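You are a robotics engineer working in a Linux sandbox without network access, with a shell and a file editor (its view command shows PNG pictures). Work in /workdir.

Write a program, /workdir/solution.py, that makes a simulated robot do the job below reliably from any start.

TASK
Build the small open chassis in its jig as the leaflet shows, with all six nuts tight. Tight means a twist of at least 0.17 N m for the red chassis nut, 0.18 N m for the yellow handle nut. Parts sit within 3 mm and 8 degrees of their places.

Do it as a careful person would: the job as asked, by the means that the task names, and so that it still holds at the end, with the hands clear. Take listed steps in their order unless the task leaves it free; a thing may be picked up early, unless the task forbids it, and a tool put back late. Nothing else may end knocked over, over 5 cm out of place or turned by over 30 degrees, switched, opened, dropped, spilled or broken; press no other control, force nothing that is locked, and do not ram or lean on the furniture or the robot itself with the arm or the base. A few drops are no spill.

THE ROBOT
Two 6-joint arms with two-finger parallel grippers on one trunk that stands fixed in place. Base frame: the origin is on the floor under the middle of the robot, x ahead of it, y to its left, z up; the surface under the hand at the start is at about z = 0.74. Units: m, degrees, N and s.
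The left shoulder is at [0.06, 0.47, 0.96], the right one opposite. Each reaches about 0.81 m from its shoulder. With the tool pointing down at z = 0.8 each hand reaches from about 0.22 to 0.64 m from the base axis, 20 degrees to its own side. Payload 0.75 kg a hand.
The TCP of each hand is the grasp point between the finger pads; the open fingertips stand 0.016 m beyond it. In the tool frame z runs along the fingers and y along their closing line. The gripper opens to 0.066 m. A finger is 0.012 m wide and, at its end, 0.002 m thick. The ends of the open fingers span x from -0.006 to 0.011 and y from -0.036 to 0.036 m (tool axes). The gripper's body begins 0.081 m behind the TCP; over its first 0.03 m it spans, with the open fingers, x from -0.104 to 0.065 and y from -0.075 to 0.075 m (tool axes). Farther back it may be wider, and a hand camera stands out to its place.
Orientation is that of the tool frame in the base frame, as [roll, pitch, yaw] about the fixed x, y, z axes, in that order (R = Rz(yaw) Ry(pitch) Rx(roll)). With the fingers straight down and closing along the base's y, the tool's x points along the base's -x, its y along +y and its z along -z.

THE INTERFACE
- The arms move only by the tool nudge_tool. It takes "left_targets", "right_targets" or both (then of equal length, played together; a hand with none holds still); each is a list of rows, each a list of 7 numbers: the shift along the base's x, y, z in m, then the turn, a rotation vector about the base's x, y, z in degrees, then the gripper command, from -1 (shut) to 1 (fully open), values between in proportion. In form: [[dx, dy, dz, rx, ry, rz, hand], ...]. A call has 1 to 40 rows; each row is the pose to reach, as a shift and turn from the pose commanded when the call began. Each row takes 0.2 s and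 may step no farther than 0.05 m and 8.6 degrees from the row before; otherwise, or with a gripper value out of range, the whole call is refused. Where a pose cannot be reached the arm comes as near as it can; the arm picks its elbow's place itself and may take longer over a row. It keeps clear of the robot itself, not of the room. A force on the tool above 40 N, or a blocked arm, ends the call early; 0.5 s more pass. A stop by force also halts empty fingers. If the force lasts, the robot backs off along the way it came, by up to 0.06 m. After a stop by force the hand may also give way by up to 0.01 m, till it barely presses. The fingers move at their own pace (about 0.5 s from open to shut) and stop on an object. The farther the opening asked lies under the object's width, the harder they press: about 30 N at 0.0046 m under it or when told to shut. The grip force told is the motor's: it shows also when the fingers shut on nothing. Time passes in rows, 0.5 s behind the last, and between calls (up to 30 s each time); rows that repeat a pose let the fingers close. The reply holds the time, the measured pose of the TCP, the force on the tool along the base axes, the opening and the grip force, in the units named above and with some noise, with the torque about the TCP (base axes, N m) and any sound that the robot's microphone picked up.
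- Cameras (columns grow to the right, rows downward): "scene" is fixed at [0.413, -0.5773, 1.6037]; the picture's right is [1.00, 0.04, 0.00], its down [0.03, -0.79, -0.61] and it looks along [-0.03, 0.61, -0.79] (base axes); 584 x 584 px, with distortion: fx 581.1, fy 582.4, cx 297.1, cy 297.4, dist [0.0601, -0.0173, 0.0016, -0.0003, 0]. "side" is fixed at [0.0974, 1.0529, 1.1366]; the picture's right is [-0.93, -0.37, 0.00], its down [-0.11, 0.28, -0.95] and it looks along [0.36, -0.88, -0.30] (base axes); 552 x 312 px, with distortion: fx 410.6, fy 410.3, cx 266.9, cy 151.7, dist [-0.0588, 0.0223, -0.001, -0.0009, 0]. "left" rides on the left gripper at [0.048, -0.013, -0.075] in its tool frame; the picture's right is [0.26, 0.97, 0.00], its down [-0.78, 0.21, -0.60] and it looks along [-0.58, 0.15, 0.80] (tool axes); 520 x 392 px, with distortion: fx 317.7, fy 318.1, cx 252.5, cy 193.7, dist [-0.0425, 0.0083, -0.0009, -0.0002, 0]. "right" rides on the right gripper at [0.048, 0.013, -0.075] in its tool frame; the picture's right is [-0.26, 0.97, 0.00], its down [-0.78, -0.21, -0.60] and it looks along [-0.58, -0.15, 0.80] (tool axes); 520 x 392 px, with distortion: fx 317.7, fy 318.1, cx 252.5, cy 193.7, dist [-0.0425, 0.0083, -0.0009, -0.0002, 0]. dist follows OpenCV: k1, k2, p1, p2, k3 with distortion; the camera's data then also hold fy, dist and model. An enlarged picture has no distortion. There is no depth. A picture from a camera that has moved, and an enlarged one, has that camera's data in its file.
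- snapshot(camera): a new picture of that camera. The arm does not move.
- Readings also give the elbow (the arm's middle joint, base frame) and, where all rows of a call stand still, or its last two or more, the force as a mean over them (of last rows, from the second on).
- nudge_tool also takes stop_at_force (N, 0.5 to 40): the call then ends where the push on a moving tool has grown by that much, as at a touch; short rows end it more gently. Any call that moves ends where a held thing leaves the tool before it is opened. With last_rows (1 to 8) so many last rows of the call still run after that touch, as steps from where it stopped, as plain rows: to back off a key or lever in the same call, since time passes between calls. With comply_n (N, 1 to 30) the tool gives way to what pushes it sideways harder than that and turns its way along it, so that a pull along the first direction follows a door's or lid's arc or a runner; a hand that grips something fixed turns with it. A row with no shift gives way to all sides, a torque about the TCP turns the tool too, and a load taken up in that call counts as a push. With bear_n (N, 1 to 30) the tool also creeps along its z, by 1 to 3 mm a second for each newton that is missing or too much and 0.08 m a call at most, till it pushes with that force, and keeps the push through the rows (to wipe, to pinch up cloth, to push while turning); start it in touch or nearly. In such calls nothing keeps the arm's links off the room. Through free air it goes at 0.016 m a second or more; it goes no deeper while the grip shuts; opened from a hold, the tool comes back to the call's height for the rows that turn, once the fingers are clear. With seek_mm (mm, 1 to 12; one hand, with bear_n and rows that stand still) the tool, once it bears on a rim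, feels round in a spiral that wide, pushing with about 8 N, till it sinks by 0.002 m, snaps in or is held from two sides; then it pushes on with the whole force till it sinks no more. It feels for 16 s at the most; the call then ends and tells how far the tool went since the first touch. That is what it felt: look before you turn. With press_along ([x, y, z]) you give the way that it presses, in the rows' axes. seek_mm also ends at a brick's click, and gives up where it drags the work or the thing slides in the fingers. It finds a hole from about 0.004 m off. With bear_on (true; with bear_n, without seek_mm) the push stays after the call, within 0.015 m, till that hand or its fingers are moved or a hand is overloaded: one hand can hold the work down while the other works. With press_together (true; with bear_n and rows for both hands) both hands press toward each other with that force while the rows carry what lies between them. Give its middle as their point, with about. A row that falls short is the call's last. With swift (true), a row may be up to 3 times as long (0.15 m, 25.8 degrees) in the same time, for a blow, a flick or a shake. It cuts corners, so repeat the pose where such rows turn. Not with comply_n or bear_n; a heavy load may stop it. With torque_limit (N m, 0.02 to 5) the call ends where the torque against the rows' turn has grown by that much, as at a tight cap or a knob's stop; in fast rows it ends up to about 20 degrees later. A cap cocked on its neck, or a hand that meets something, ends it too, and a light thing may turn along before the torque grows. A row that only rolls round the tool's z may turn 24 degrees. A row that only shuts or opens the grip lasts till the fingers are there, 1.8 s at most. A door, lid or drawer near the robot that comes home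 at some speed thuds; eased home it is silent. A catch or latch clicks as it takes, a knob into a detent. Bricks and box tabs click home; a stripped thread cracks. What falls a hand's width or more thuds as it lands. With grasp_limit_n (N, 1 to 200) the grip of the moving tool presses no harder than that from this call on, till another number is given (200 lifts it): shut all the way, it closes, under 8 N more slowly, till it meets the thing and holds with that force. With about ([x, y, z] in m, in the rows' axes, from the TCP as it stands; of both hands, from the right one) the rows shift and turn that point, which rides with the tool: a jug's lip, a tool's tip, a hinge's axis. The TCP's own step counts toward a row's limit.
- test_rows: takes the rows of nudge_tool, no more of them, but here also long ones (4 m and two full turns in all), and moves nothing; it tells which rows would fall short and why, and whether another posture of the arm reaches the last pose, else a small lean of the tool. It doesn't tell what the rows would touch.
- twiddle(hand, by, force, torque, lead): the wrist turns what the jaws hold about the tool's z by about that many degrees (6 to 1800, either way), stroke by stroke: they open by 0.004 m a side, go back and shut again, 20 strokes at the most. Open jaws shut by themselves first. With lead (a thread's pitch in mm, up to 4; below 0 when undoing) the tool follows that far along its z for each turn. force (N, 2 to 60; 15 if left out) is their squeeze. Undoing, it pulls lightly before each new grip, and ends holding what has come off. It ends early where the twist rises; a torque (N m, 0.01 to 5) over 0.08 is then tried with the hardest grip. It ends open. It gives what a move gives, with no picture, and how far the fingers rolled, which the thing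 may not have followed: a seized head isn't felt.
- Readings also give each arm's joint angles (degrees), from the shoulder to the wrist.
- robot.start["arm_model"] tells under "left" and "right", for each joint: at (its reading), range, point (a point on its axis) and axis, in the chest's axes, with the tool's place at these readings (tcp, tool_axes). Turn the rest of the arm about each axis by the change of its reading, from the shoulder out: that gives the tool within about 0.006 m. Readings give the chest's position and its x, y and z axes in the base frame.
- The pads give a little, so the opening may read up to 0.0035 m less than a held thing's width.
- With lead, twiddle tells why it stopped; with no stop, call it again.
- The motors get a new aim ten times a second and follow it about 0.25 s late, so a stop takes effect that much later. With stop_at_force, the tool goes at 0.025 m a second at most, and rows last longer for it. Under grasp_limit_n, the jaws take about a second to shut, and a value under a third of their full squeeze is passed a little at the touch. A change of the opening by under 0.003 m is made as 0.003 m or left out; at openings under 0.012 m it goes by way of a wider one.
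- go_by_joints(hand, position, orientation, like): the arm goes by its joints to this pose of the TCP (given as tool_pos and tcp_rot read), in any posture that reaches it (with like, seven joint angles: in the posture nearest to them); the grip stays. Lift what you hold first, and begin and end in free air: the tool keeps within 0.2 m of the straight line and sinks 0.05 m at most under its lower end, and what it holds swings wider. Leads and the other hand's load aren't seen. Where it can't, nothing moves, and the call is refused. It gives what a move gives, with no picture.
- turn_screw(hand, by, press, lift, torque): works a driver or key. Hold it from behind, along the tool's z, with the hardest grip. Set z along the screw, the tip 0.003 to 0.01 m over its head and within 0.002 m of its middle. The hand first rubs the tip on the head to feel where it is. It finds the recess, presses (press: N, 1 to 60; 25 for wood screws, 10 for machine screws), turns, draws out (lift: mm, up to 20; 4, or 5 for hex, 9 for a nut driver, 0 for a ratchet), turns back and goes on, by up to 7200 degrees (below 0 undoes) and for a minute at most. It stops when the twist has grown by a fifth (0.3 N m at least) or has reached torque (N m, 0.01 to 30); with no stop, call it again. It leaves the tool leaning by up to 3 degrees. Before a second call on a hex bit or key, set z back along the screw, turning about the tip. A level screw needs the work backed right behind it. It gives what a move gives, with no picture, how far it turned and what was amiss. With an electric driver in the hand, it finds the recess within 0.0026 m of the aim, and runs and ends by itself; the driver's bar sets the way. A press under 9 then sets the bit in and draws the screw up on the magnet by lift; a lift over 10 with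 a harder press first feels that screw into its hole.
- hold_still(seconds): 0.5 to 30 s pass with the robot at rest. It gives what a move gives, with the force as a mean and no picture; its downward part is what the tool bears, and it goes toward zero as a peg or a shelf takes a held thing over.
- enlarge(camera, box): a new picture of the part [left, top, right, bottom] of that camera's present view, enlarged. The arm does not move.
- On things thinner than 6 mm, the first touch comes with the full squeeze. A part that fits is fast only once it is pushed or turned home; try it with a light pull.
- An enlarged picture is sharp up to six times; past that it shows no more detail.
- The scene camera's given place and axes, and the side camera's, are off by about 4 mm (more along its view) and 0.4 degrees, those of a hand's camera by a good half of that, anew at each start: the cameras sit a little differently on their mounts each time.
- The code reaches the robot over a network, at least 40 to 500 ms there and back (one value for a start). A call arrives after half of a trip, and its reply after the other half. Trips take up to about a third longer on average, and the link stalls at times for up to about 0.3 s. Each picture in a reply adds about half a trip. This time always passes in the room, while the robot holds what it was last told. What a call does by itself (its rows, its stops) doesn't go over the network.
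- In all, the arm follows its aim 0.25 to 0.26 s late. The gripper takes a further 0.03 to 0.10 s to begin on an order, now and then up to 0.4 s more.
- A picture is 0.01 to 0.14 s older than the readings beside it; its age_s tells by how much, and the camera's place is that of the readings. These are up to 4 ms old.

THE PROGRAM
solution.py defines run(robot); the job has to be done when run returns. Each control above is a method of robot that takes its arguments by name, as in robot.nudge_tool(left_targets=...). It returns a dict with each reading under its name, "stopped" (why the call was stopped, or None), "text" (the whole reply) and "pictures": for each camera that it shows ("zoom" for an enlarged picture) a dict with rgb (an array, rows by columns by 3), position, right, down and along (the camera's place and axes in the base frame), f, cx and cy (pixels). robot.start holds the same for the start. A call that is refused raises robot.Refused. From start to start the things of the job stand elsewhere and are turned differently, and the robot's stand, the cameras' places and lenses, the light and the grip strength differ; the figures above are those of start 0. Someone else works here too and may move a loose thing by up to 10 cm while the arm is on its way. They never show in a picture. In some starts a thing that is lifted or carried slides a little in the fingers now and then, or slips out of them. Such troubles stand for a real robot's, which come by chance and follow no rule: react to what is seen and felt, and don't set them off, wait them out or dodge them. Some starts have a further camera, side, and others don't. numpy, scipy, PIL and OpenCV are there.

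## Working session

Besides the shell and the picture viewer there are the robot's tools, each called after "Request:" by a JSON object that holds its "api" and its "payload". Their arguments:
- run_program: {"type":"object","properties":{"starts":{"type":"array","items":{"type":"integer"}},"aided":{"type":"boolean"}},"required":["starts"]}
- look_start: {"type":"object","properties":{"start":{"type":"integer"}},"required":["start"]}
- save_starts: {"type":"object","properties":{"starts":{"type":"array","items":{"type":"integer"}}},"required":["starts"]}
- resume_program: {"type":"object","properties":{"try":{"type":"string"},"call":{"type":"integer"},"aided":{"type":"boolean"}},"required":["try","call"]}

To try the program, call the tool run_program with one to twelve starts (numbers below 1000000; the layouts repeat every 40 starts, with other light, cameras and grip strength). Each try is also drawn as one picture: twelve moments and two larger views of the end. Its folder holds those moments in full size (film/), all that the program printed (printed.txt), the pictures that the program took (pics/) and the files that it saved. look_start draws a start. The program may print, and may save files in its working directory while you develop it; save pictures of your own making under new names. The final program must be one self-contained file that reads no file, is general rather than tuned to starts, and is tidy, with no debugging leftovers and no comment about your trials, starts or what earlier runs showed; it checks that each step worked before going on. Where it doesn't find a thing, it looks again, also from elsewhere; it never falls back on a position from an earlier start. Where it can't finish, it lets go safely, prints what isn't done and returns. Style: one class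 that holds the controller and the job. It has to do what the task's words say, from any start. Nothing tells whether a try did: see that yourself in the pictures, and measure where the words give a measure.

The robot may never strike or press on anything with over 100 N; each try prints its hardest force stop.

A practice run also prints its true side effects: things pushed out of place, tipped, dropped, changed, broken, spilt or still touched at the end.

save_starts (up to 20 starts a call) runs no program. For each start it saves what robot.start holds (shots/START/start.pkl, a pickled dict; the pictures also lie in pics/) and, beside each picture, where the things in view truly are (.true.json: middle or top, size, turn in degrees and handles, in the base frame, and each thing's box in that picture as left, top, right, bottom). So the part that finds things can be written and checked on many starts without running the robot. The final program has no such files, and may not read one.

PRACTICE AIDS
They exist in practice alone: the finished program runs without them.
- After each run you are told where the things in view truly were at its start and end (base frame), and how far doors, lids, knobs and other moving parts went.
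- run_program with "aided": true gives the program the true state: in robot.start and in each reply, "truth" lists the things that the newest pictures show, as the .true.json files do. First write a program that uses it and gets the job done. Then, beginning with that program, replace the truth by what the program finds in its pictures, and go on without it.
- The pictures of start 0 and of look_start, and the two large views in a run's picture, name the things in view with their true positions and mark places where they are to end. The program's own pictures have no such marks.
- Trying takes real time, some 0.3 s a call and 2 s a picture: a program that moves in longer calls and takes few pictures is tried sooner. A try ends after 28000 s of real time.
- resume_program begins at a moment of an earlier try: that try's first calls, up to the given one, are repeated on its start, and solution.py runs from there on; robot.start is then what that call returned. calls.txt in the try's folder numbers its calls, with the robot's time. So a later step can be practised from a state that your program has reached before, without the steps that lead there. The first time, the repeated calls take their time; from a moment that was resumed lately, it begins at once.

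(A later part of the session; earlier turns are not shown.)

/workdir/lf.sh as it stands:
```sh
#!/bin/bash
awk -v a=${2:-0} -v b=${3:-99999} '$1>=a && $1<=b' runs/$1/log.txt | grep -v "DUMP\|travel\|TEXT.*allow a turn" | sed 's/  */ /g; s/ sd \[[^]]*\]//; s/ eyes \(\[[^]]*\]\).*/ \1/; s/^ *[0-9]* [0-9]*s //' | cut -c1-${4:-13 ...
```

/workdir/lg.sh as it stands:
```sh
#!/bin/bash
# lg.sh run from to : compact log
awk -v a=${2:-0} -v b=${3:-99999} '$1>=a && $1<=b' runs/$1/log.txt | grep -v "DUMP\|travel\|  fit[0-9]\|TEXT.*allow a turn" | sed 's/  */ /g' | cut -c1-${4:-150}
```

```bash
cd /workdir && ./lg.sh 040_start66 0 1260 | grep -v settle | cut -c1-170 | awk 'NR<=130'
```

```text
 50 139s SURVEY None missing {} 27s
 50 139s carrier[-18.5 -446.8 -0.0 0.0] carrier[145.2 -430.7 -0.0 0.0] long[-106.2 217.8 0.0 0.0] long[-24.2 158.4 0.0 0.0] red[168.9 -276.3 -0.0 0.0]
 51 142s PLAN foot right cost 1.6 w 6.0 tip [0.0 0.0 26.3] lean 15 from [-142.6 -70.4 -0.0 -0.0 -0.0 78.0] to [60.8 89.5 8.3 0.0 0.0 0.0] 0.1s
 62 158s picked gap 4.4 sq 32.9 tips in part [1.2 -1.1 26.5]
 67 168s measured foot [0.3 -2.2 17.9 -3.0 -1.8 -0.9] F [2.6 2.5 4.1] gap 4.4
 79 180s measured foot [1.5 2.1 6.2 2.4 3.4 0.8] F [9.4 10.7 -0.1] gap 4.4
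 91 192s measured foot [1.3 0.9 10.8 -3.2 -2.4 -0.7] F [-5.2 -5.2 -0.5] gap 4.4
 103 204s measured foot [0.8 1.7 6.9 -0.9 0.4 -0.7] F [13.8 14.9 -5.1] gap 4.4
 119 221s measured foot [0.7 1.2 4.5 -0.9 -0.4 -1.2] F [-14.6 -15.1 6.5] gap 4.4
 123 225s measured foot [1.5 2.3 12.8 -0.7 -0.8 -1.5] F [3.3 4.2 -7.5] gap 4.4
 140 242s measured foot [1.0 1.2 7.4 -0.9 -0.2 -0.1] F [-4.7 -3.8 2.3] gap 4.4
 144 247s measured foot [1.2 2.0 5.0 3.2 -0.1 0.8] F [-7.2 -7.0 7.3] gap 4.4
 145 259s wriggled
 148 259s measured foot [0.2 0.0 2.0 -1.6 1.5 0.8] F [18.7 22.0 -4.1] gap 4.4
 152 260s measured foot [0.0 -0.1 11.2 -2.1 3.9 1.1] F [0.9 1.2 -7.2] gap 4.4
 164 272s measured foot [1.5 0.9 9.2 -0.6 0.9 0.1] F [0.3 0.6 -2.3] gap 4.4
 168 277s measured foot [1.5 0.7 4.9 -0.2 -1.2 -0.1] F [-3.5 -3.9 4.5] gap 4.4
 169 288s wriggled
 172 288s measured foot [-1.0 -0.7 3.6 -3.1 3.9 1.0] F [18.4 19.5 -4.9] gap 4.4
 176 290s measured foot [-0.5 -0.1 10.6 -2.2 4.4 1.0] F [2.6 1.9 -8.0] gap 4.4
 194 307s measured foot [0.5 2.3 8.0 -0.3 0.3 0.2] F [11.2 11.4 -2.8] gap 4.4
 201 315s measured foot [-0.3 1.0 4.6 -0.4 -0.4 0.0] F [0.0 0.1 6.4] gap 4.4
 202 324s wriggled
 205 324s measured foot [-1.3 -2.6 4.9 -7.4 0.6 -0.0] F [14.5 16.7 -4.5] gap 4.4
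 209 328s measured foot [0.9 1.1 13.7 -2.5 1.7 0.4] F [7.4 7.8 -6.5] gap 4.4
 218 334s measured foot [1.4 1.6 7.2 -0.6 1.0 0.5] F [0.4 0.7 -1.6] gap 4.4
 226 343s measured foot [1.5 1.8 6.8 -0.1 0.6 0.7] F [2.0 1.5 7.8] gap 4.4
 227 352s wriggled
 230 352s measured foot [-1.4 -0.6 3.8 -3.9 4.3 -1.7] F [14.1 15.0 -4.1] gap 4.4
 234 353s measured foot [-1.2 -0.2 11.7 -4.0 4.6 -1.9] F [1.5 2.3 -7.8] gap 4.4
 243 359s measured foot [0.1 0.6 8.6 -0.8 0.3 0.1] F [1.4 1.7 -1.8] gap 4.4
 247 362s measured foot [0.1 -0.1 0.0 0.9 -1.0 -0.1] F [-4.9 -5.9 3.7] gap 4.4
 252 366s measured foot [-0.2 -0.3 0.3 0.8 -1.0 0.1] F [10.4 13.2 -6.6] gap 12.2
 252 366s DELIVERED foot [60.5 89.2 8.3 -0.0 -0.0 90.1] True
 253 367s PLAN foot right cost 0.5 w 24.0 tip [0.0 0.0 7.5] lean 0 from [-36.6 -223.4 -0.0 -0.0 -0.0 46.0] to [-59.2 90.5 8.3 0.0 0.0 0.0] 0.0s
 265 386s picked gap 23.0 sq 32.7 tips in part [1.3 -0.1 7.5]
 270 394s measured foot [-1.5 -1.8 14.0 -4.7 1.2 -0.1] F [-2.0 -3.4 3.3] gap 23.0
 281 402s measured foot [0.9 1.1 7.7 -2.1 -0.3 -0.4] F [4.9 8.0 -8.0] gap 23.0
 285 404s measured foot [-1.3 -1.8 5.4 -2.6 0.8 -0.5] F [2.7 3.3 7.5] gap 23.0
 289 406s measured foot [-0.9 -2.1 14.0 -1.5 0.4 -4.4] F [1.3 1.5 -7.5] gap 23.0
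 306 420s measured foot [1.1 2.7 7.1 -4.0 -1.1 1.4] F [-7.1 -9.2 -0.9] gap 23.0
 325 436s measured foot [1.0 2.2 6.5 0.4 -1.4 2.6] F [8.2 10.2 -2.2] gap 23.0
 331 439s measured foot [1.1 1.8 9.5 1.1 -1.3 0.1] F [6.6 10.6 -2.4] gap 23.0
 335 441s measured foot [-0.4 -0.5 1.9 0.5 -0.9 0.0] F [-2.0 -4.1 5.4] gap 23.0
 339 443s measured foot [-0.5 -0.7 2.0 -0.2 -0.8 0.1] F [-2.3 -5.1 6.3] gap 23.0
 340 452s wriggled
 343 452s measured foot [0.3 -0.4 1.7 -0.1 0.3 0.2] F [7.6 12.9 -1.5] gap 23.0
 347 454s measured foot [0.4 -0.2 10.4 -0.3 0.7 0.3] F [2.5 4.0 -7.8] gap 23.0
 351 458s measured foot [1.2 0.6 6.8 -0.3 0.4 0.3] F [-6.4 -10.7 3.4] gap 23.0
 363 468s measured foot [-0.3 -1.3 1.8 -1.7 1.0 0.6] F [-3.4 -4.4 5.4] gap 23.0
 367 470s measured foot [-0.2 -1.2 1.8 -1.7 0.9 0.5] F [-7.5 -11.9 6.5] gap 23.0
 368 478s wriggled
 371 478s measured foot [0.2 -0.5 1.8 0.2 -0.1 -0.5] F [8.8 12.9 -1.5] gap 23.0
 375 480s measured foot [0.5 0.3 12.4 0.8 0.4 0.2] F [6.7 8.2 -8.1] gap 23.0
 385 487s measured foot [0.8 2.5 8.5 2.6 -0.2 0.0] F [4.3 6.1 -1.4] gap 23.0
 392 493s measured foot [-0.5 -0.8 2.1 1.1 0.0 -0.3] F [-8.5 -11.5 6.8] gap 23.0
 396 495s measured foot [-0.7 -0.8 2.1 0.8 0.5 0.0] F [-2.0 -3.1 6.1] gap 23.0
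 397 503s wriggled
 400 503s measured foot [-0.1 -0.6 1.8 -0.9 0.3 -0.1] F [7.3 11.2 -0.7] gap 23.0
 404 505s measured foot [0.0 -0.2 8.4 -1.2 0.6 0.2] F [0.0 0.9 -7.6] gap 23.0
 413 511s measured foot [2.3 1.8 9.6 -0.6 0.2 0.4] F [-0.9 0.6 -1.5] gap 23.0
 418 514s measured foot [2.1 3.0 4.1 1.3 -0.9 -0.1] F [-6.7 -9.4 6.4] gap 23.0
 419 523s wriggled
 422 523s measured foot [-0.2 -0.4 1.2 -1.5 0.6 0.2] F [6.5 10.4 -4.2] gap 23.0
 427 526s measured foot [0.1 0.3 -0.2 0.0 0.2 -0.5] F [2.3 5.4 -5.8] gap 29.9
 427 526s DELIVERED foot [-59.1 90.8 8.3 -0.0 -0.0 89.5] True
 428 528s PLAN foot right cost 0.9 w 24.0 tip [0.0 0.0 8.4] lean 10 from [-192.1 -253.6 -0.0 -0.0 -0.0 33.9] to [59.2 -90.5 8.2 0.0 0.0 0.0] 0.0s
 440 548s picked gap 23.0 sq 32.7 tips in part [1.0 0.0 8.5]
 445 557s measured foot [-0.4 -1.8 14.3 -0.3 1.1 0.2] F [1.9 1.0 3.3] gap 23.0
 449 558s measured foot [1.9 1.8 10.0 0.2 0.6 -0.3] F [-2.4 -1.1 2.9] gap 23.0
 453 561s measured foot [-0.7 0.1 2.8 -0.1 1.5 -0.2] F [-5.1 -5.1 6.3] gap 23.0
 457 562s measured foot [-0.0 0.4 11.0 -0.3 1.3 -0.5] F [10.5 7.2 -7.4] gap 23.0
 463 566s measured foot [0.7 1.0 7.8 -0.1 1.3 -0.4] F [-2.2 -2.0 -0.4] gap 23.0
 469 570s measured foot [-0.6 0.4 2.6 -0.3 1.7 -0.4] F [-7.1 -5.4 5.0] gap 23.0
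 473 572s measured foot [-0.7 -0.3 0.9 -0.1 1.7 -0.2] F [-7.2 -5.9 4.7] gap 23.0
 478 576s measured foot [-0.3 -0.3 1.0 0.1 0.9 -0.1] F [2.1 1.3 -6.9] gap 29.9
 478 576s DELIVERED foot [58.9 -90.8 8.2 -0.0 -0.0 89.9] True
 479 577s PLAN foot left cost 0.1 w 24.0 tip [0.0 0.0 7.9] lean 5 from [-131.6 446.0 0.0 -0.0 -0.0 49.6] to [-169.7 41.5 0.0 0.0 0.0 0.0] relay 1.0s
 491 606s picked gap 23.0 sq 33.1 tips in part [0.0 -1.7 9.6]
 496 616s measured foot [-3.4 0.3 14.2 -0.6 0.3 0.3] F [1.9 -1.3 3.9] gap 23.0
 500 621s DELIVERED foot [-169.1 40.5 0.0 0.0 0.0 -0.6] False
 501 622s PLAN foot right cost 0.5 w 24.0 tip [0.0 0.0 7.5] lean 0 from [-169.1 40.5 0.0 0.0 0.0 -0.6] to [-60.8 -89.5 8.2 0.0 0.0 0.0] 0.0s
 515 655s picked gap 23.0 sq 33.1 tips in part [-0.0 -1.0 6.2]
 520 662s measured foot [-0.5 -0.2 14.5 0.6 1.7 0.0] F [1.6 1.8 3.9] gap 23.0
 527 666s measured foot [2.0 1.5 7.9 0.9 1.2 0.4] F [-1.1 -0.6 -1.7] gap 23.0
 531 668s measured foot [-0.3 -0.3 1.6 -0.4 -0.3 -0.0] F [-5.8 -4.3 3.5] gap 23.0
 535 670s measured foot [-0.1 -0.4 -0.1 -0.4 -0.2 0.0] F [-2.7 -2.0 7.5] gap 23.0
 540 675s measured foot [-0.3 -0.2 0.6 0.0 0.5 -0.0] F [-0.4 -0.3 -7.9] gap 29.9
 540 675s DELIVERED foot [-61.0 -89.6 8.2 -0.0 0.0 -90.0] True
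 544 683s INSPECT foot 2 0.64 0.52 0.63 0.58 0.66 0.50 0.52
 545 685s PLAN long right cost 1.7 w 20.0 tip [-15.0 0.0 8.1] lean 25 from [-24.2 158.4 0.0 -0.0 -0.0 3.7] to [60.0 -0.5 22.5 0.0 -0.0 90.0] 0.1s
 562 712s picked gap 19.1 sq 32.9 tips in part [-15.6 -0.2 6.6]
 567 722s measured long [0.5 -3.4 66.7 -0.8 -0.4 1.1] F [1.5 2.0 3.6] gap 19.1
 575 727s measured long [0.4 0.4 57.0 -0.1 0.2 0.1] F [-0.9 0.4 -2.0] gap 19.1
 595 745s measured long [-1.0 -0.4 49.9 -0.1 0.3 0.3] F [-4.4 -2.0 1.1] gap 19.1
 599 748s measured long [-1.8 -0.7 1.9 0.3 0.5 -0.3] F [-1.8 -2.1 8.3] gap 19.1
 600 751s wriggled
 604 752s measured long [-0.6 -0.4 2.2 0.3 -0.2 -0.1] F [-14.6 -11.6 10.4] gap 19.1
 605 756s wriggled
 609 757s measured long [-0.5 -0.7 2.5 0.4 0.3 0.1] F [-5.9 -4.7 13.0] gap 19.1
 610 762s wriggled
 614 763s measured long [-0.4 -0.6 2.6 0.4 -0.3 0.1] F [-12.7 -10.2 14.6] gap 19.1
 615 768s wriggled
 619 770s measured long [-0.4 -0.6 2.5 0.4 0.1 0.1] F [-17.8 -13.2 14.0] gap 19.1
 620 775s wriggled
 624 776s measured long [-0.4 -0.5 2.4 0.3 0.0 0.1] F [-12.4 -10.2 13.1] gap 19.1
 624 776s SETBACK RuntimeError('the long rail does not go down onto its seat') < next_step:2398 next_step:2235 deliver:2361 deliver:1961 insert:1986 p
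 631 783s measured long [-1.4 0.0 63.7 -0.1 0.4 0.6] F [1.5 0.8 3.5] gap 19.1
 637 791s measured long [1.4 2.1 58.6 0.5 -0.3 0.3] F [4.1 3.6 -1.3] gap 19.1
 652 804s measured long [1.0 2.3 54.2 0.4 0.1 0.5] F [-9.0 -5.5 7.0] gap 19.1
 656 806s measured long [1.2 1.9 61.3 0.4 0.0 0.5] F [2.7 2.4 -8.2] gap 19.1
 660 807s measured long [1.6 1.8 57.6 0.2 0.2 0.3] F [-3.7 -3.4 3.1] gap 19.1
 664 809s measured long [0.9 1.9 54.1 0.4 0.5 0.4] F [-10.0 -5.8 4.4] gap 19.1
 665 813s wriggled
 668 813s measured long [2.9 2.1 54.6 0.7 -0.7 0.5] F [10.9 6.1 -2.2] gap 19.1
 672 815s measured long [1.4 2.0 60.1 0.4 0.1 0.6] F [1.3 0.6 -8.2] gap 19.1
 688 832s measured long [1.0 0.9 58.2 0.1 0.2 0.5] F [-1.7 -0.7 -1.4] gap 19.1
 693 835s measured long [0.7 1.0 54.0 0.5 0.5 0.5] F [-12.7 -8.2 6.2] gap 19.1
 694 839s wriggled
 697 839s measured long [2.5 2.2 50.6 2.6 -0.2 -0.4] F [14.0 10.2 -3.9] gap 19.1
 701 841s measured long [0.8 1.9 54.8 2.4 0.4 -0.1] F [1.2 0.2 -8.2] gap 19.1
 715 852s measured long [0.6 2.5 57.8 0.6 -1.2 0.4] F [-6.5 -2.8 -1.6] gap 19.1
 719 854s measured long [0.2 2.1 53.9 0.4 -0.8 0.4] F [-11.0 -6.4 4.7] gap 19.1
 720 858s wriggled
 723 858s measured long [3.7 3.0 54.3 0.5 -0.5 -0.2] F [13.3 10.5 -2.6] gap 19.1
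 727 860s measured long [2.9 1.8 59.7 0.3 -0.7 0.1] F [0.5 0.4 -9.0] gap 19.1
 741 871s measured long [2.0 2.1 57.4 0.4 -0.2 0.4] F [2.9 2.0 -2.8] gap 19.1
 746 874s measured long [1.8 2.1 54.1 0.5 -0.1 0.4] F [-2.6 -1.6 4.6] gap 19.1
 747 878s wriggled
 750 878s measured long [1.5 1.7 50.3 2.9 -0.3 0.1] F [12.0 7.9 -5.9] gap 19.1
```

```bash
cd /workdir && ./lf.sh 040_start66 0 125 | cut -c1-230; ./lf.sh 040_start66 320 345 | cut -c1-230;  ./lf.sh 040_start66 560 660 | cut -c1-230; ls runs/040_start66 | head -5; ls runs/040_start66/pics | head
```

```text
SURVEY None missing {} 27s
carrier[-18.5 -446.8 -0.0 0.0] carrier[145.2 -430.7 -0.0 0.0] long[-106.2 217.8 0.0 0.0] long[-24.2 158.4 0.0 0.0] red[168.9 -276.
PLAN foot right cost 1.6 w 6.0 tip [0.0 0.0 26.3] lean 15 from [-142.6 -70.4 -0.0 -0.0 -0.0 78.0] to [60.8 89.5 8.3 0.0 0.0 0.0] 0
fit3 foot m=0.73 n=185 d [-0.1 1.0 -0.0 0.0 0.0 -3.7] [0.72]
settle 1 q3 126 [2.3 2.8 5.6 0.9 -0.4 0.1]
picked gap 4.4 sq 32.9 tips in part [1.2 -1.1 26.5]
fit4 foot m=0.52 n=97 d [-0.4 -1.1 2.2 -2.8 -1.6 -0.9] [0.7, 0.76, 0.46]
fit5 foot m=0.52 n=97 d [0.0 0.1 0.1 0.4 -0.4 0.1] [0.7, 0.76, 0.46]
measured foot [0.3 -2.2 17.9 -3.0 -1.8 -0.9] F [2.6 2.5 4.1] gap 4.4
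settle 9 q3 46 [1.3 1.2 4.3 -0.4 -0.4 -0.2]
fit6 foot m=0.52 n=94 d [0.4 0.1 -0.7 -0.6 0.2 0.2] [0.7, 0.76, 0.45]
fit7 foot m=0.52 n=93 d [0.0 0.0 0.2 0.8 -0.5 0.2] [0.71, 0.76, 0.44]
measured foot [1.5 2.1 6.2 2.4 3.4 0.8] F [9.4 10.7 -0.1] gap 4.4
settle 9 q3 46 [1.6 1.3 6.4 -0.0 1.0 0.5]
fit8 foot m=0.52 n=92 d [-0.3 -0.3 1.0 -0.5 -1.7 -0.2] [0.7, 0.76, 0.47]
fit9 foot m=0.52 n=94 d [0.0 0.0 -0.0 0.1 -0.1 0.0] [0.7, 0.76, 0.47]
measured foot [1.3 0.9 10.8 -3.2 -2.4 -0.7] F [-5.2 -5.2 -0.5] gap 4.4
settle 9 q3 48 [0.7 1.2 4.2 -0.3 -0.2 -0.3]
fit10 foot m=0.54 n=97 d [0.1 0.1 -0.7 -0.5 0.6 -0.3] [0.72, 0.76, 0.46]
fit11 foot m=0.54 n=99 d [0.0 0.0 0.0 0.1 -0.1 -0.0] [0.72, 0.76, 0.46]
measured foot [0.8 1.7 6.9 -0.9 0.4 -0.7] F [13.8 14.9 -5.1] gap 4.4
settle 12 q3 49 [1.7 1.5 5.8 -0.7 -0.1 -0.4]
fit12 foot m=0.54 n=98 d [0.1 -0.2 -0.0 0.1 -0.6 -0.8] [0.72, 0.76, 0.45]
fit13 foot m=0.54 n=98 d [0.0 0.0 0.0 0.2 -0.2 0.0] [0.72, 0.76, 0.45]
measured foot [0.7 1.2 4.5 -0.9 -0.4 -1.2] F [-14.6 -15.1 6.5] gap 4.4
fit14 foot m=0.52 n=93 d [-0.3 -0.1 1.0 0.0 -0.2 -0.2] [0.71, 0.76, 0.46]
fit15 foot m=0.52 n=92 d [-0.0 -0.0 0.0 0.0 -0.1 -0.0] [0.7, 0.76, 0.46]
measured foot [1.5 2.3 12.8 -0.7 -0.8 -1.5] F [3.3 4.2 -7.5] gap 4.4
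settle 16 q3 66 [1.0 1.4 3.4 -1.5 -1.2 0.3]
fit50 foot m=0.62 n=168 d [0.2 0.7 -0.3 1.8 -0.2 2.3] [0.71, 0.74, 0.37]
measured foot [1.0 2.2 6.5 0.4 -1.4 2.6] F [8.2 10.2 -2.2] gap 23.0
settle 3 q3 66 [1.1 1.7 6.0 0.4 -1.3 0.1]
fit51 foot m=0.62 n=167 d [0.1 0.2 0.3 0.7 -0.1 -0.0] [0.7, 0.74, 0.38]
measured foot [1.1 1.8 9.5 1.1 -1.3 0.1] F [6.6 10.6 -2.4] gap 23.0
settle 0 q3 66 [1.1 1.8 6.4 1.1 -1.3 0.1]
fit52 foot m=0.63 n=162 d [0.0 -0.0 -0.6 -0.0 -0.0 -0.1] [0.7, 0.74, 0.37]
measured foot [-0.4 -0.5 1.9 0.5 -0.9 0.0] F [-2.0 -4.1 5.4] gap 23.0
fit53 foot m=0.62 n=159 d [-0.1 -0.2 0.1 -0.7 0.2 0.1] [0.69, 0.75, 0.37]
measured foot [-0.5 -0.7 2.0 -0.2 -0.8 0.1] F [-2.3 -5.1 6.3] gap 23.0
wriggled
fit54 foot m=0.64 n=163 d [-0.2 -0.2 0.2 -0.1 0.3 0.5] [0.7, 0.74, 0.38]
measured foot [0.3 -0.4 1.7 -0.1 0.3 0.2] F [7.6 12.9 -1.5] gap 23.0
picked gap 19.1 sq 32.9 tips in part [-15.6 -0.2 6.6]
fit90 long m=0.60 n=402 d [0.9 -2.8 1.9 -0.3 -0.1 0.7] [0.69, 0.73, 0.52]
measured long [0.5 -3.4 66.7 -0.8 -0.4 1.1] F [1.5 2.0 3.6] gap 19.1
settle 5 q3 77 [0.9 0.6 3.8 -0.2 0.1 -0.1]
fit91 long m=0.62 n=393 d [-0.4 -0.6 0.4 0.1 0.0 -0.0] [0.69, 0.72, 0.54]
measured long [0.4 0.4 57.0 -0.1 0.2 0.1] F [-0.9 0.4 -2.0] gap 19.1
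settle 16 q3 77 [1.3 0.3 3.6 -0.1 -0.2 -0.2]
fit92 long m=0.62 n=403 d [-0.4 -0.0 0.3 0.4 -0.1 -0.0] [0.69, 0.71, 0.55]
measured long [-1.0 -0.4 49.9 -0.1 0.3 0.3] F [-4.4 -2.0 1.1] gap 19.1
fit93 long m=0.62 n=344 d [-2.0 -0.1 0.3 0.3 0.6 -0.5] [0.65, 0.7, 0.54]
measured long [-1.8 -0.7 1.9 0.3 0.5 -0.3] F [-1.8 -2.1 8.3] gap 19.1
wriggled
fit94 long m=0.63 n=339 d [-0.3 -0.5 0.4 0.1 -0.1 -0.0] [0.67, 0.71, 0.53]
measured long [-0.6 -0.4 2.2 0.3 -0.2 -0.1] F [-14.6 -11.6 10.4] gap 19.1
wriggled
fit95 long m=0.62 n=345 d [-0.2 -0.5 0.4 0.3 0.0 -0.1] [0.66, 0.71, 0.53]
measured long [-0.5 -0.7 2.5 0.4 0.3 0.1] F [-5.9 -4.7 13.0] gap 19.1
wriggled
fit96 long m=0.62 n=341 d [0.0 -0.1 0.4 0.2 -0.4 0.0] [0.65, 0.71, 0.53]
measured long [-0.4 -0.6 2.6 0.4 -0.3 0.1] F [-12.7 -10.2 14.6] gap 19.1
wriggled
fit97 long m=0.63 n=367 d [0.2 0.2 0.2 0.3 -0.1 -0.1] [0.66, 0.71, 0.52]
measured long [-0.4 -0.6 2.5 0.4 0.1 0.1] F [-17.8 -13.2 14.0] gap 19.1
wriggled
fit98 long m=0.62 n=364 d [0.2 0.0 0.1 0.1 -0.0 -0.1] [0.66, 0.71, 0.52]
measured long [-0.4 -0.5 2.4 0.3 0.0 0.1] F [-12.4 -10.2 13.1] gap 19.1
SETBACK RuntimeError('the long rail does not go down onto its seat') < next_step:2398 next_step:2235 deliver:2361 deliver:1961 ins
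fit99 long m=0.63 n=414 d [-0.1 -4.9 2.5 -0.5 -0.0 0.1] [0.7, 0.74, 0.53]
fit100 long m=0.64 n=418 d [-0.4 -0.5 0.6 0.2 -0.0 0.0] [0.7, 0.74, 0.54]
measured long [-1.4 0.0 63.7 -0.1 0.4 0.6] F [1.5 0.8 3.5] gap 19.1
settle 3 q3 75 [0.8 0.9 5.3 0.4 -0.1 0.0]
fit101 long m=0.64 n=415 d [-0.2 -0.2 0.5 0.1 -0.2 0.1] [0.68, 0.73, 0.56]
measured long [1.4 2.1 58.6 0.5 -0.3 0.3] F [4.1 3.6 -1.3] gap 19.1
settle 11 q3 75 [0.7 0.8 5.8 0.5 -0.3 0.1]
fit102 long m=0.63 n=417 d [-0.1 0.2 -0.5 0.1 0.0 -0.0] [0.67, 0.73, 0.56]
measured long [1.0 2.3 54.2 0.4 0.1 0.5] F [-9.0 -5.5 7.0] gap 19.1
fit103 long m=0.64 n=420 d [0.3 -0.1 0.4 0.1 -0.1 0.0] [0.68, 0.73, 0.57]
measured long [1.2 1.9 61.3 0.4 0.0 0.5] F [2.7 2.4 -8.2] gap 19.1
settle 1 q3 74 [0.8 0.7 5.0 0.2 0.1 0.0]
fit104 long m=0.64 n=422 d [0.1 0.1 -0.2 -0.0 0.1 0.0] [0.68, 0.73, 0.57]
measured long [1.6 1.8 57.6 0.2 0.2 0.3] F [-3.7 -3.4 3.1] gap 19.1
settle 0 q3 74 [0.7 0.7 4.9 0.2 0.2 0.0]
calls.txt
film
film.png
fit001.jpg
fit002.jpg
000_left.json
000_left.png
000_right.json
000_right.png
000_scene.json
000_scene.png
000_side.json
000_side.png
002_zoom.json
002_zoom.png
```

```bash
cd /workdir && head -60 runs/040_start66/log.txt | cut -c1-220; cat st.py; python3 st.py 040_start66 1 2 54 96
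```

```text
   5    11s TEXT ["left joints allow a turn about the tool's z of: [170.0, -170.0]"]
   6    17s TEXT ["right joints allow a turn about the tool's z of: [170.0, -170.0]"]
  14    29s   travel left [-58.8 40.4 55.8 0.4 73.8 -2.2] [-0.1 0.0 0.1 0.2 -0.4 -0.3] 0.1s
  16    34s   travel left [-36.2 51.1 33.7 -19.7 91.7 79.4] [0.0 0.1 -0.1 -0.2 0.1 0.1] 0.1s
  18    41s   travel left [-76.1 40.0 54.3 17.7 75.9 -62.2] [-0.0 0.2 -0.1 0.1 0.3 0.3] 0.1s
  20    47s   travel left [-49.0 19.7 88.4 -11.3 54.6 32.9] [-0.1 0.1 0.1 0.1 -0.1 0.0] 0.1s
  22    51s   travel left [-70.2 24.7 80.4 12.7 58.6 -38.5] [-0.1 0.2 -0.5 0.0 0.5 0.1] 0.1s
  24    53s   travel left [-60.2 18.0 90.9 1.5 51.1 -4.2] [-0.0 0.1 -0.1 -0.0 0.1 -0.2] 0.1s
  27    63s   travel left [60.0 -35.0 125.0 0.0 80.0 0.0] [-0.0 -0.4 0.2 -0.0 -0.0 0.1] 0.1s
  28    70s   travel right [47.8 19.8 86.2 -0.0 74.0 2.9] [-0.0 -0.3 0.4 0.1 -0.2 0.1] 0.1s
  30    75s   travel right [16.2 16.8 92.6 21.2 71.4 -95.8] [-0.0 0.1 -0.2 0.2 0.2 -0.1] 0.1s
  32    84s   travel right [73.9 27.7 75.3 -20.5 77.4 93.5] [-0.0 -0.1 0.3 -0.1 -0.2 0.0] 0.1s
  34    91s   travel right [51.7 39.5 41.1 -17.0 110.8 -57.7] [0.1 0.0 -0.0 0.0 -0.1 0.4] 0.1s
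  36    98s   travel right [32.8 -8.2 125.1 14.4 46.9 -40.5] [0.2 -0.1 0.1 -0.1 -0.1 0.3] 0.1s
  38   103s   travel right [-30.0 -35.0 125.0 0.0 80.0 0.0] [0.3 -0.0 -0.3 0.1 0.3 0.2] 0.1s
  45   133s   travel right [10.6 18.9 71.6 16.3 101.0 60.0] [-0.0 -0.0 0.0 -0.2 0.2 -0.3] 0.1s
  48   139s   travel right [47.9 3.9 92.2 11.9 99.8 41.1] [-0.2 -0.1 0.1 0.2 0.0 -0.0] 0.1s
  50   139s SURVEY None missing {} 27s
  50   139s     carrier[-18.5 -446.8 -0.0 0.0] carrier[145.2 -430.7 -0.0 0.0] long[-106.2 217.8 0.0 0.0] long[-24.2 158.4 0.0 0.0] red[168.9 -276.3 -0.0 0.0] upright[-119.0 398.2 0.0 0.0] red[-123.0 -253.5 -0.0 0.0] upri
  51   142s DUMP
  51   142s PLAN foot right cost 1.6 w 6.0 tip [0.0 0.0 26.3] lean 15 from [-142.6 -70.4 -0.0 -0.0 -0.0 78.0] to [60.8 89.5 8.3 0.0 0.0 0.0]  0.1s
  52   146s   travel right [60.0 -0.6 118.4 -0.4 62.4 29.8] [-0.2 -0.1 -0.1 0.0 0.1 -0.2] 0.1s
  56   150s   travel right [55.7 10.8 126.3 -9.7 29.1 27.9] [-0.1 0.3 -0.4 -0.2 0.4 0.1] 0.1s
  57   150s     fit3 foot m=0.73 n=185 d [-0.1 1.0 -0.0 0.0 0.0 -3.7] sd [0.2 0.2 0.0 0.0 0.0 0.4] eyes [0.72] [-0.3 0.4 0.1 0.0 0.1 -0.0] 0.0s
  59   153s     settle 1 q3 126 [2.3 2.8 5.6 0.9 -0.4 0.1]
  62   158s  picked gap 4.4 sq 32.9 tips in part [1.2 -1.1 26.5]
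  63   159s DUMP
  64   168s   travel right [47.1 58.0 45.1 -0.8 61.9 4.8] [-0.0 -0.2 0.3 -0.1 -0.2 -0.1] 0.2s
  67   168s     fit4 foot m=0.52 n=97 d [-0.4 -1.1 2.2 -2.8 -1.6 -0.9] sd [0.2 0.1 0.2 0.5 0.6 0.5] eyes [0.7, 0.76, 0.46] [0.1 -0.5 0.1 -0.1 0.1 -0.0] 0.1s
  67   168s     fit5 foot m=0.52 n=97 d [0.0 0.1 0.1 0.4 -0.4 0.1] sd [0.2 0.1 0.2 0.5 0.6 0.5] eyes [0.7, 0.76, 0.46] [0.1 0.1 0.1 -0.1 0.0 -0.0] 0.1s
  67   168s    measured foot [0.3 -2.2 17.9 -3.0 -1.8 -0.9] F [2.6 2.5 4.1] gap 4.4
  76   180s     settle 9 q3 46 [1.3 1.2 4.3 -0.4 -0.4 -0.2]
  79   180s     fit6 foot m=0.52 n=94 d [0.4 0.1 -0.7 -0.6 0.2 0.2] sd [0.1 0.1 0.2 0.5 0.6 0.5] eyes [0.7, 0.76, 0.45] [0.1 0.1 -0.3 -0.0 -0.1 0.0] 0.1s
  79   180s     fit7 foot m=0.52 n=93 d [0.0 0.0 0.2 0.8 -0.5 0.2] sd [0.2 0.1 0.2 0.7 0.7 0.5] eyes [0.71, 0.76, 0.44] [0.1 -0.1 -0.1 0.0 -0.0 0.0] 0.1s
  79   180s    measured foot [1.5 2.1 6.2 2.4 3.4 0.8] F [9.4 10.7 -0.1] gap 4.4
  88   192s     settle 9 q3 46 [1.6 1.3 6.4 -0.0 1.0 0.5]
  91   192s     fit8 foot m=0.52 n=92 d [-0.3 -0.3 1.0 -0.5 -1.7 -0.2] sd [0.2 0.1 0.2 0.5 0.6 0.5] eyes [0.7, 0.76, 0.47] [0.0 0.0 0.1 -0.1 0.0 0.0] 0.1s
  91   192s     fit9 foot m=0.52 n=94 d [0.0 0.0 -0.0 0.1 -0.1 0.0] sd [0.1 0.1 0.2 0.5 0.6 0.5] eyes [0.7, 0.76, 0.47] [0.0 -0.0 0.0 0.0 0.0 0.0] 0.1s
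  91   192s    measured foot [1.3 0.9 10.8 -3.2 -2.4 -0.7] F [-5.2 -5.2 -0.5] gap 4.4
 100   204s     settle 9 q3 48 [0.7 1.2 4.2 -0.3 -0.2 -0.3]
 103   204s     fit10 foot m=0.54 n=97 d [0.1 0.1 -0.7 -0.5 0.6 -0.3] sd [0.1 0.1 0.2 0.5 0.6 0.5] eyes [0.72, 0.76, 0.46] [-0.2 -0.0 -0.1 -0.0 -0.0 -0.0] 0.1s
 103   204s     fit11 foot m=0.54 n=99 d [0.0 0.0 0.0 0.1 -0.1 -0.0] sd [0.1 0.1 0.2 0.5 0.6 0.5] eyes [0.72, 0.76, 0.46] [-0.0 0.0 -0.0 -0.0 -0.0 -0.0] 0.1s
 103   204s    measured foot [0.8 1.7 6.9 -0.9 0.4 -0.7] F [13.8 14.9 -5.1] gap 4.4
 115   219s     settle 12 q3 49 [1.7 1.5 5.8 -0.7 -0.1 -0.4]
 119   221s     fit12 foot m=0.54 n=98 d [0.1 -0.2 -0.0 0.1 -0.6 -0.8] sd [0.1 0.1 0.2 0.5 0.6 0.5] eyes [0.72, 0.76, 0.45] [-0.0 -0.2 0.1 0.0 -0.0 0.0] 0.1s
 119   221s     fit13 foot m=0.54 n=98 d [0.0 0.0 0.0 0.2 -0.2 0.0] sd [0.1 0.1 0.2 0.5 0.6 0.5] eyes [0.72, 0.76, 0.45] [-0.0 -0.0 -0.0 0.0 -0.0 0.0] 0.1s
 119   221s    measured foot [0.7 1.2 4.5 -0.9 -0.4 -1.2] F [-14.6 -15.1 6.5] gap 4.4
 123   225s     fit14 foot m=0.52 n=93 d [-0.3 -0.1 1.0 0.0 -0.2 -0.2] sd [0.1 0.1 0.2 0.5 0.6 0.5] eyes [0.71, 0.76, 0.46] [-0.1 0.2 0.3 -0.0 -0.0 0.0] 0.1s
 123   225s     fit15 foot m=0.52 n=92 d [-0.0 -0.0 0.0 0.0 -0.1 -0.0] sd [0.1 0.1 0.2 0.5 0.6 0.5] eyes [0.7, 0.76, 0.46] [-0.1 0.0 -0.0 -0.0 -0.0 -0.0] 0.1s
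 123   225s    measured foot [1.5 2.3 12.8 -0.7 -0.8 -1.5] F [3.3 4.2 -7.5] gap 4.4
 137   242s     settle 14 q3 46 [1.0 0.8 4.7 -1.2 -0.2 -0.1]
 140   242s     fit16 foot m=0.54 n=101 d [0.0 0.2 -0.9 0.3 -0.0 0.0] sd [0.1 0.1 0.2 0.5 0.5 0.5] eyes [0.71, 0.76, 0.46] [-0.1 -0.0 -0.3 0.0 0.1 -0.1] 0.1s
 140   242s     fit17 foot m=0.54 n=101 d [0.1 0.0 -0.0 0.2 -0.3 0.0] sd [0.1 0.1 0.2 0.5 0.5 0.5] eyes [0.71, 0.76, 0.46] [0.0 0.0 0.0 -0.0 0.0 -0.0] 0.1s
 140   242s    measured foot [1.0 1.2 7.4 -0.9 -0.2 -0.1] F [-4.7 -3.8 2.3] gap 4.4
 140   242s     settle 0 q3 47 [1.0 1.2 4.3 -0.9 -0.2 -0.1]
 144   247s     fit18 foot m=0.54 n=99 d [0.7 0.3 -0.7 0.9 -0.7 -0.2] sd [0.1 0.1 0.2 0.5 0.6 0.5] eyes [0.72, 0.76, 0.45] [0.3 -0.4 0.1 0.1 0.0 0.1] 0.1s
 144   247s     fit19 foot m=0.56 n=102 d [-0.0 0.0 0.1 0.2 -0.4 0.0] sd [0.1 0.1 0.2 0.4 0.4 0.5] eyes [0.73, 0.76, 0.45] [-0.1 -0.1 -0.1 0.0 -0.0 0.1] 0.1s
 144   247s    measured foot [1.2 2.0 5.0 3.2 -0.1 0.8] F [-7.2 -7.0 7.3] gap 4.4
 145   259s     wriggled
 148   259s     fit20 foot m=0.58 n=97 d [-1.3 -1.3 0.2 -2.1 1.7 0.9] sd [0.1 0.1 0.2 0.5 0.6 0.5] eyes [0.73, 0.76, 0.46] [0.2 0.2 -0.4 0.1 -0.0 0.1] 0.1s
import sys,cv2,numpy as np
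d=sys.argv[1]; ims=[cv2.imread(f'runs/{d}/fit{int(k):03d}.jpg') for k in sys.argv[2:]]
w=max(i.shape[1] for i in ims); ims=[np.pad(i,((0,0),(0,w-i.shape[1]),(0,0))) for i in ims]
cv2.imwrite('/tmp/v.png',np.vstack(ims))
```

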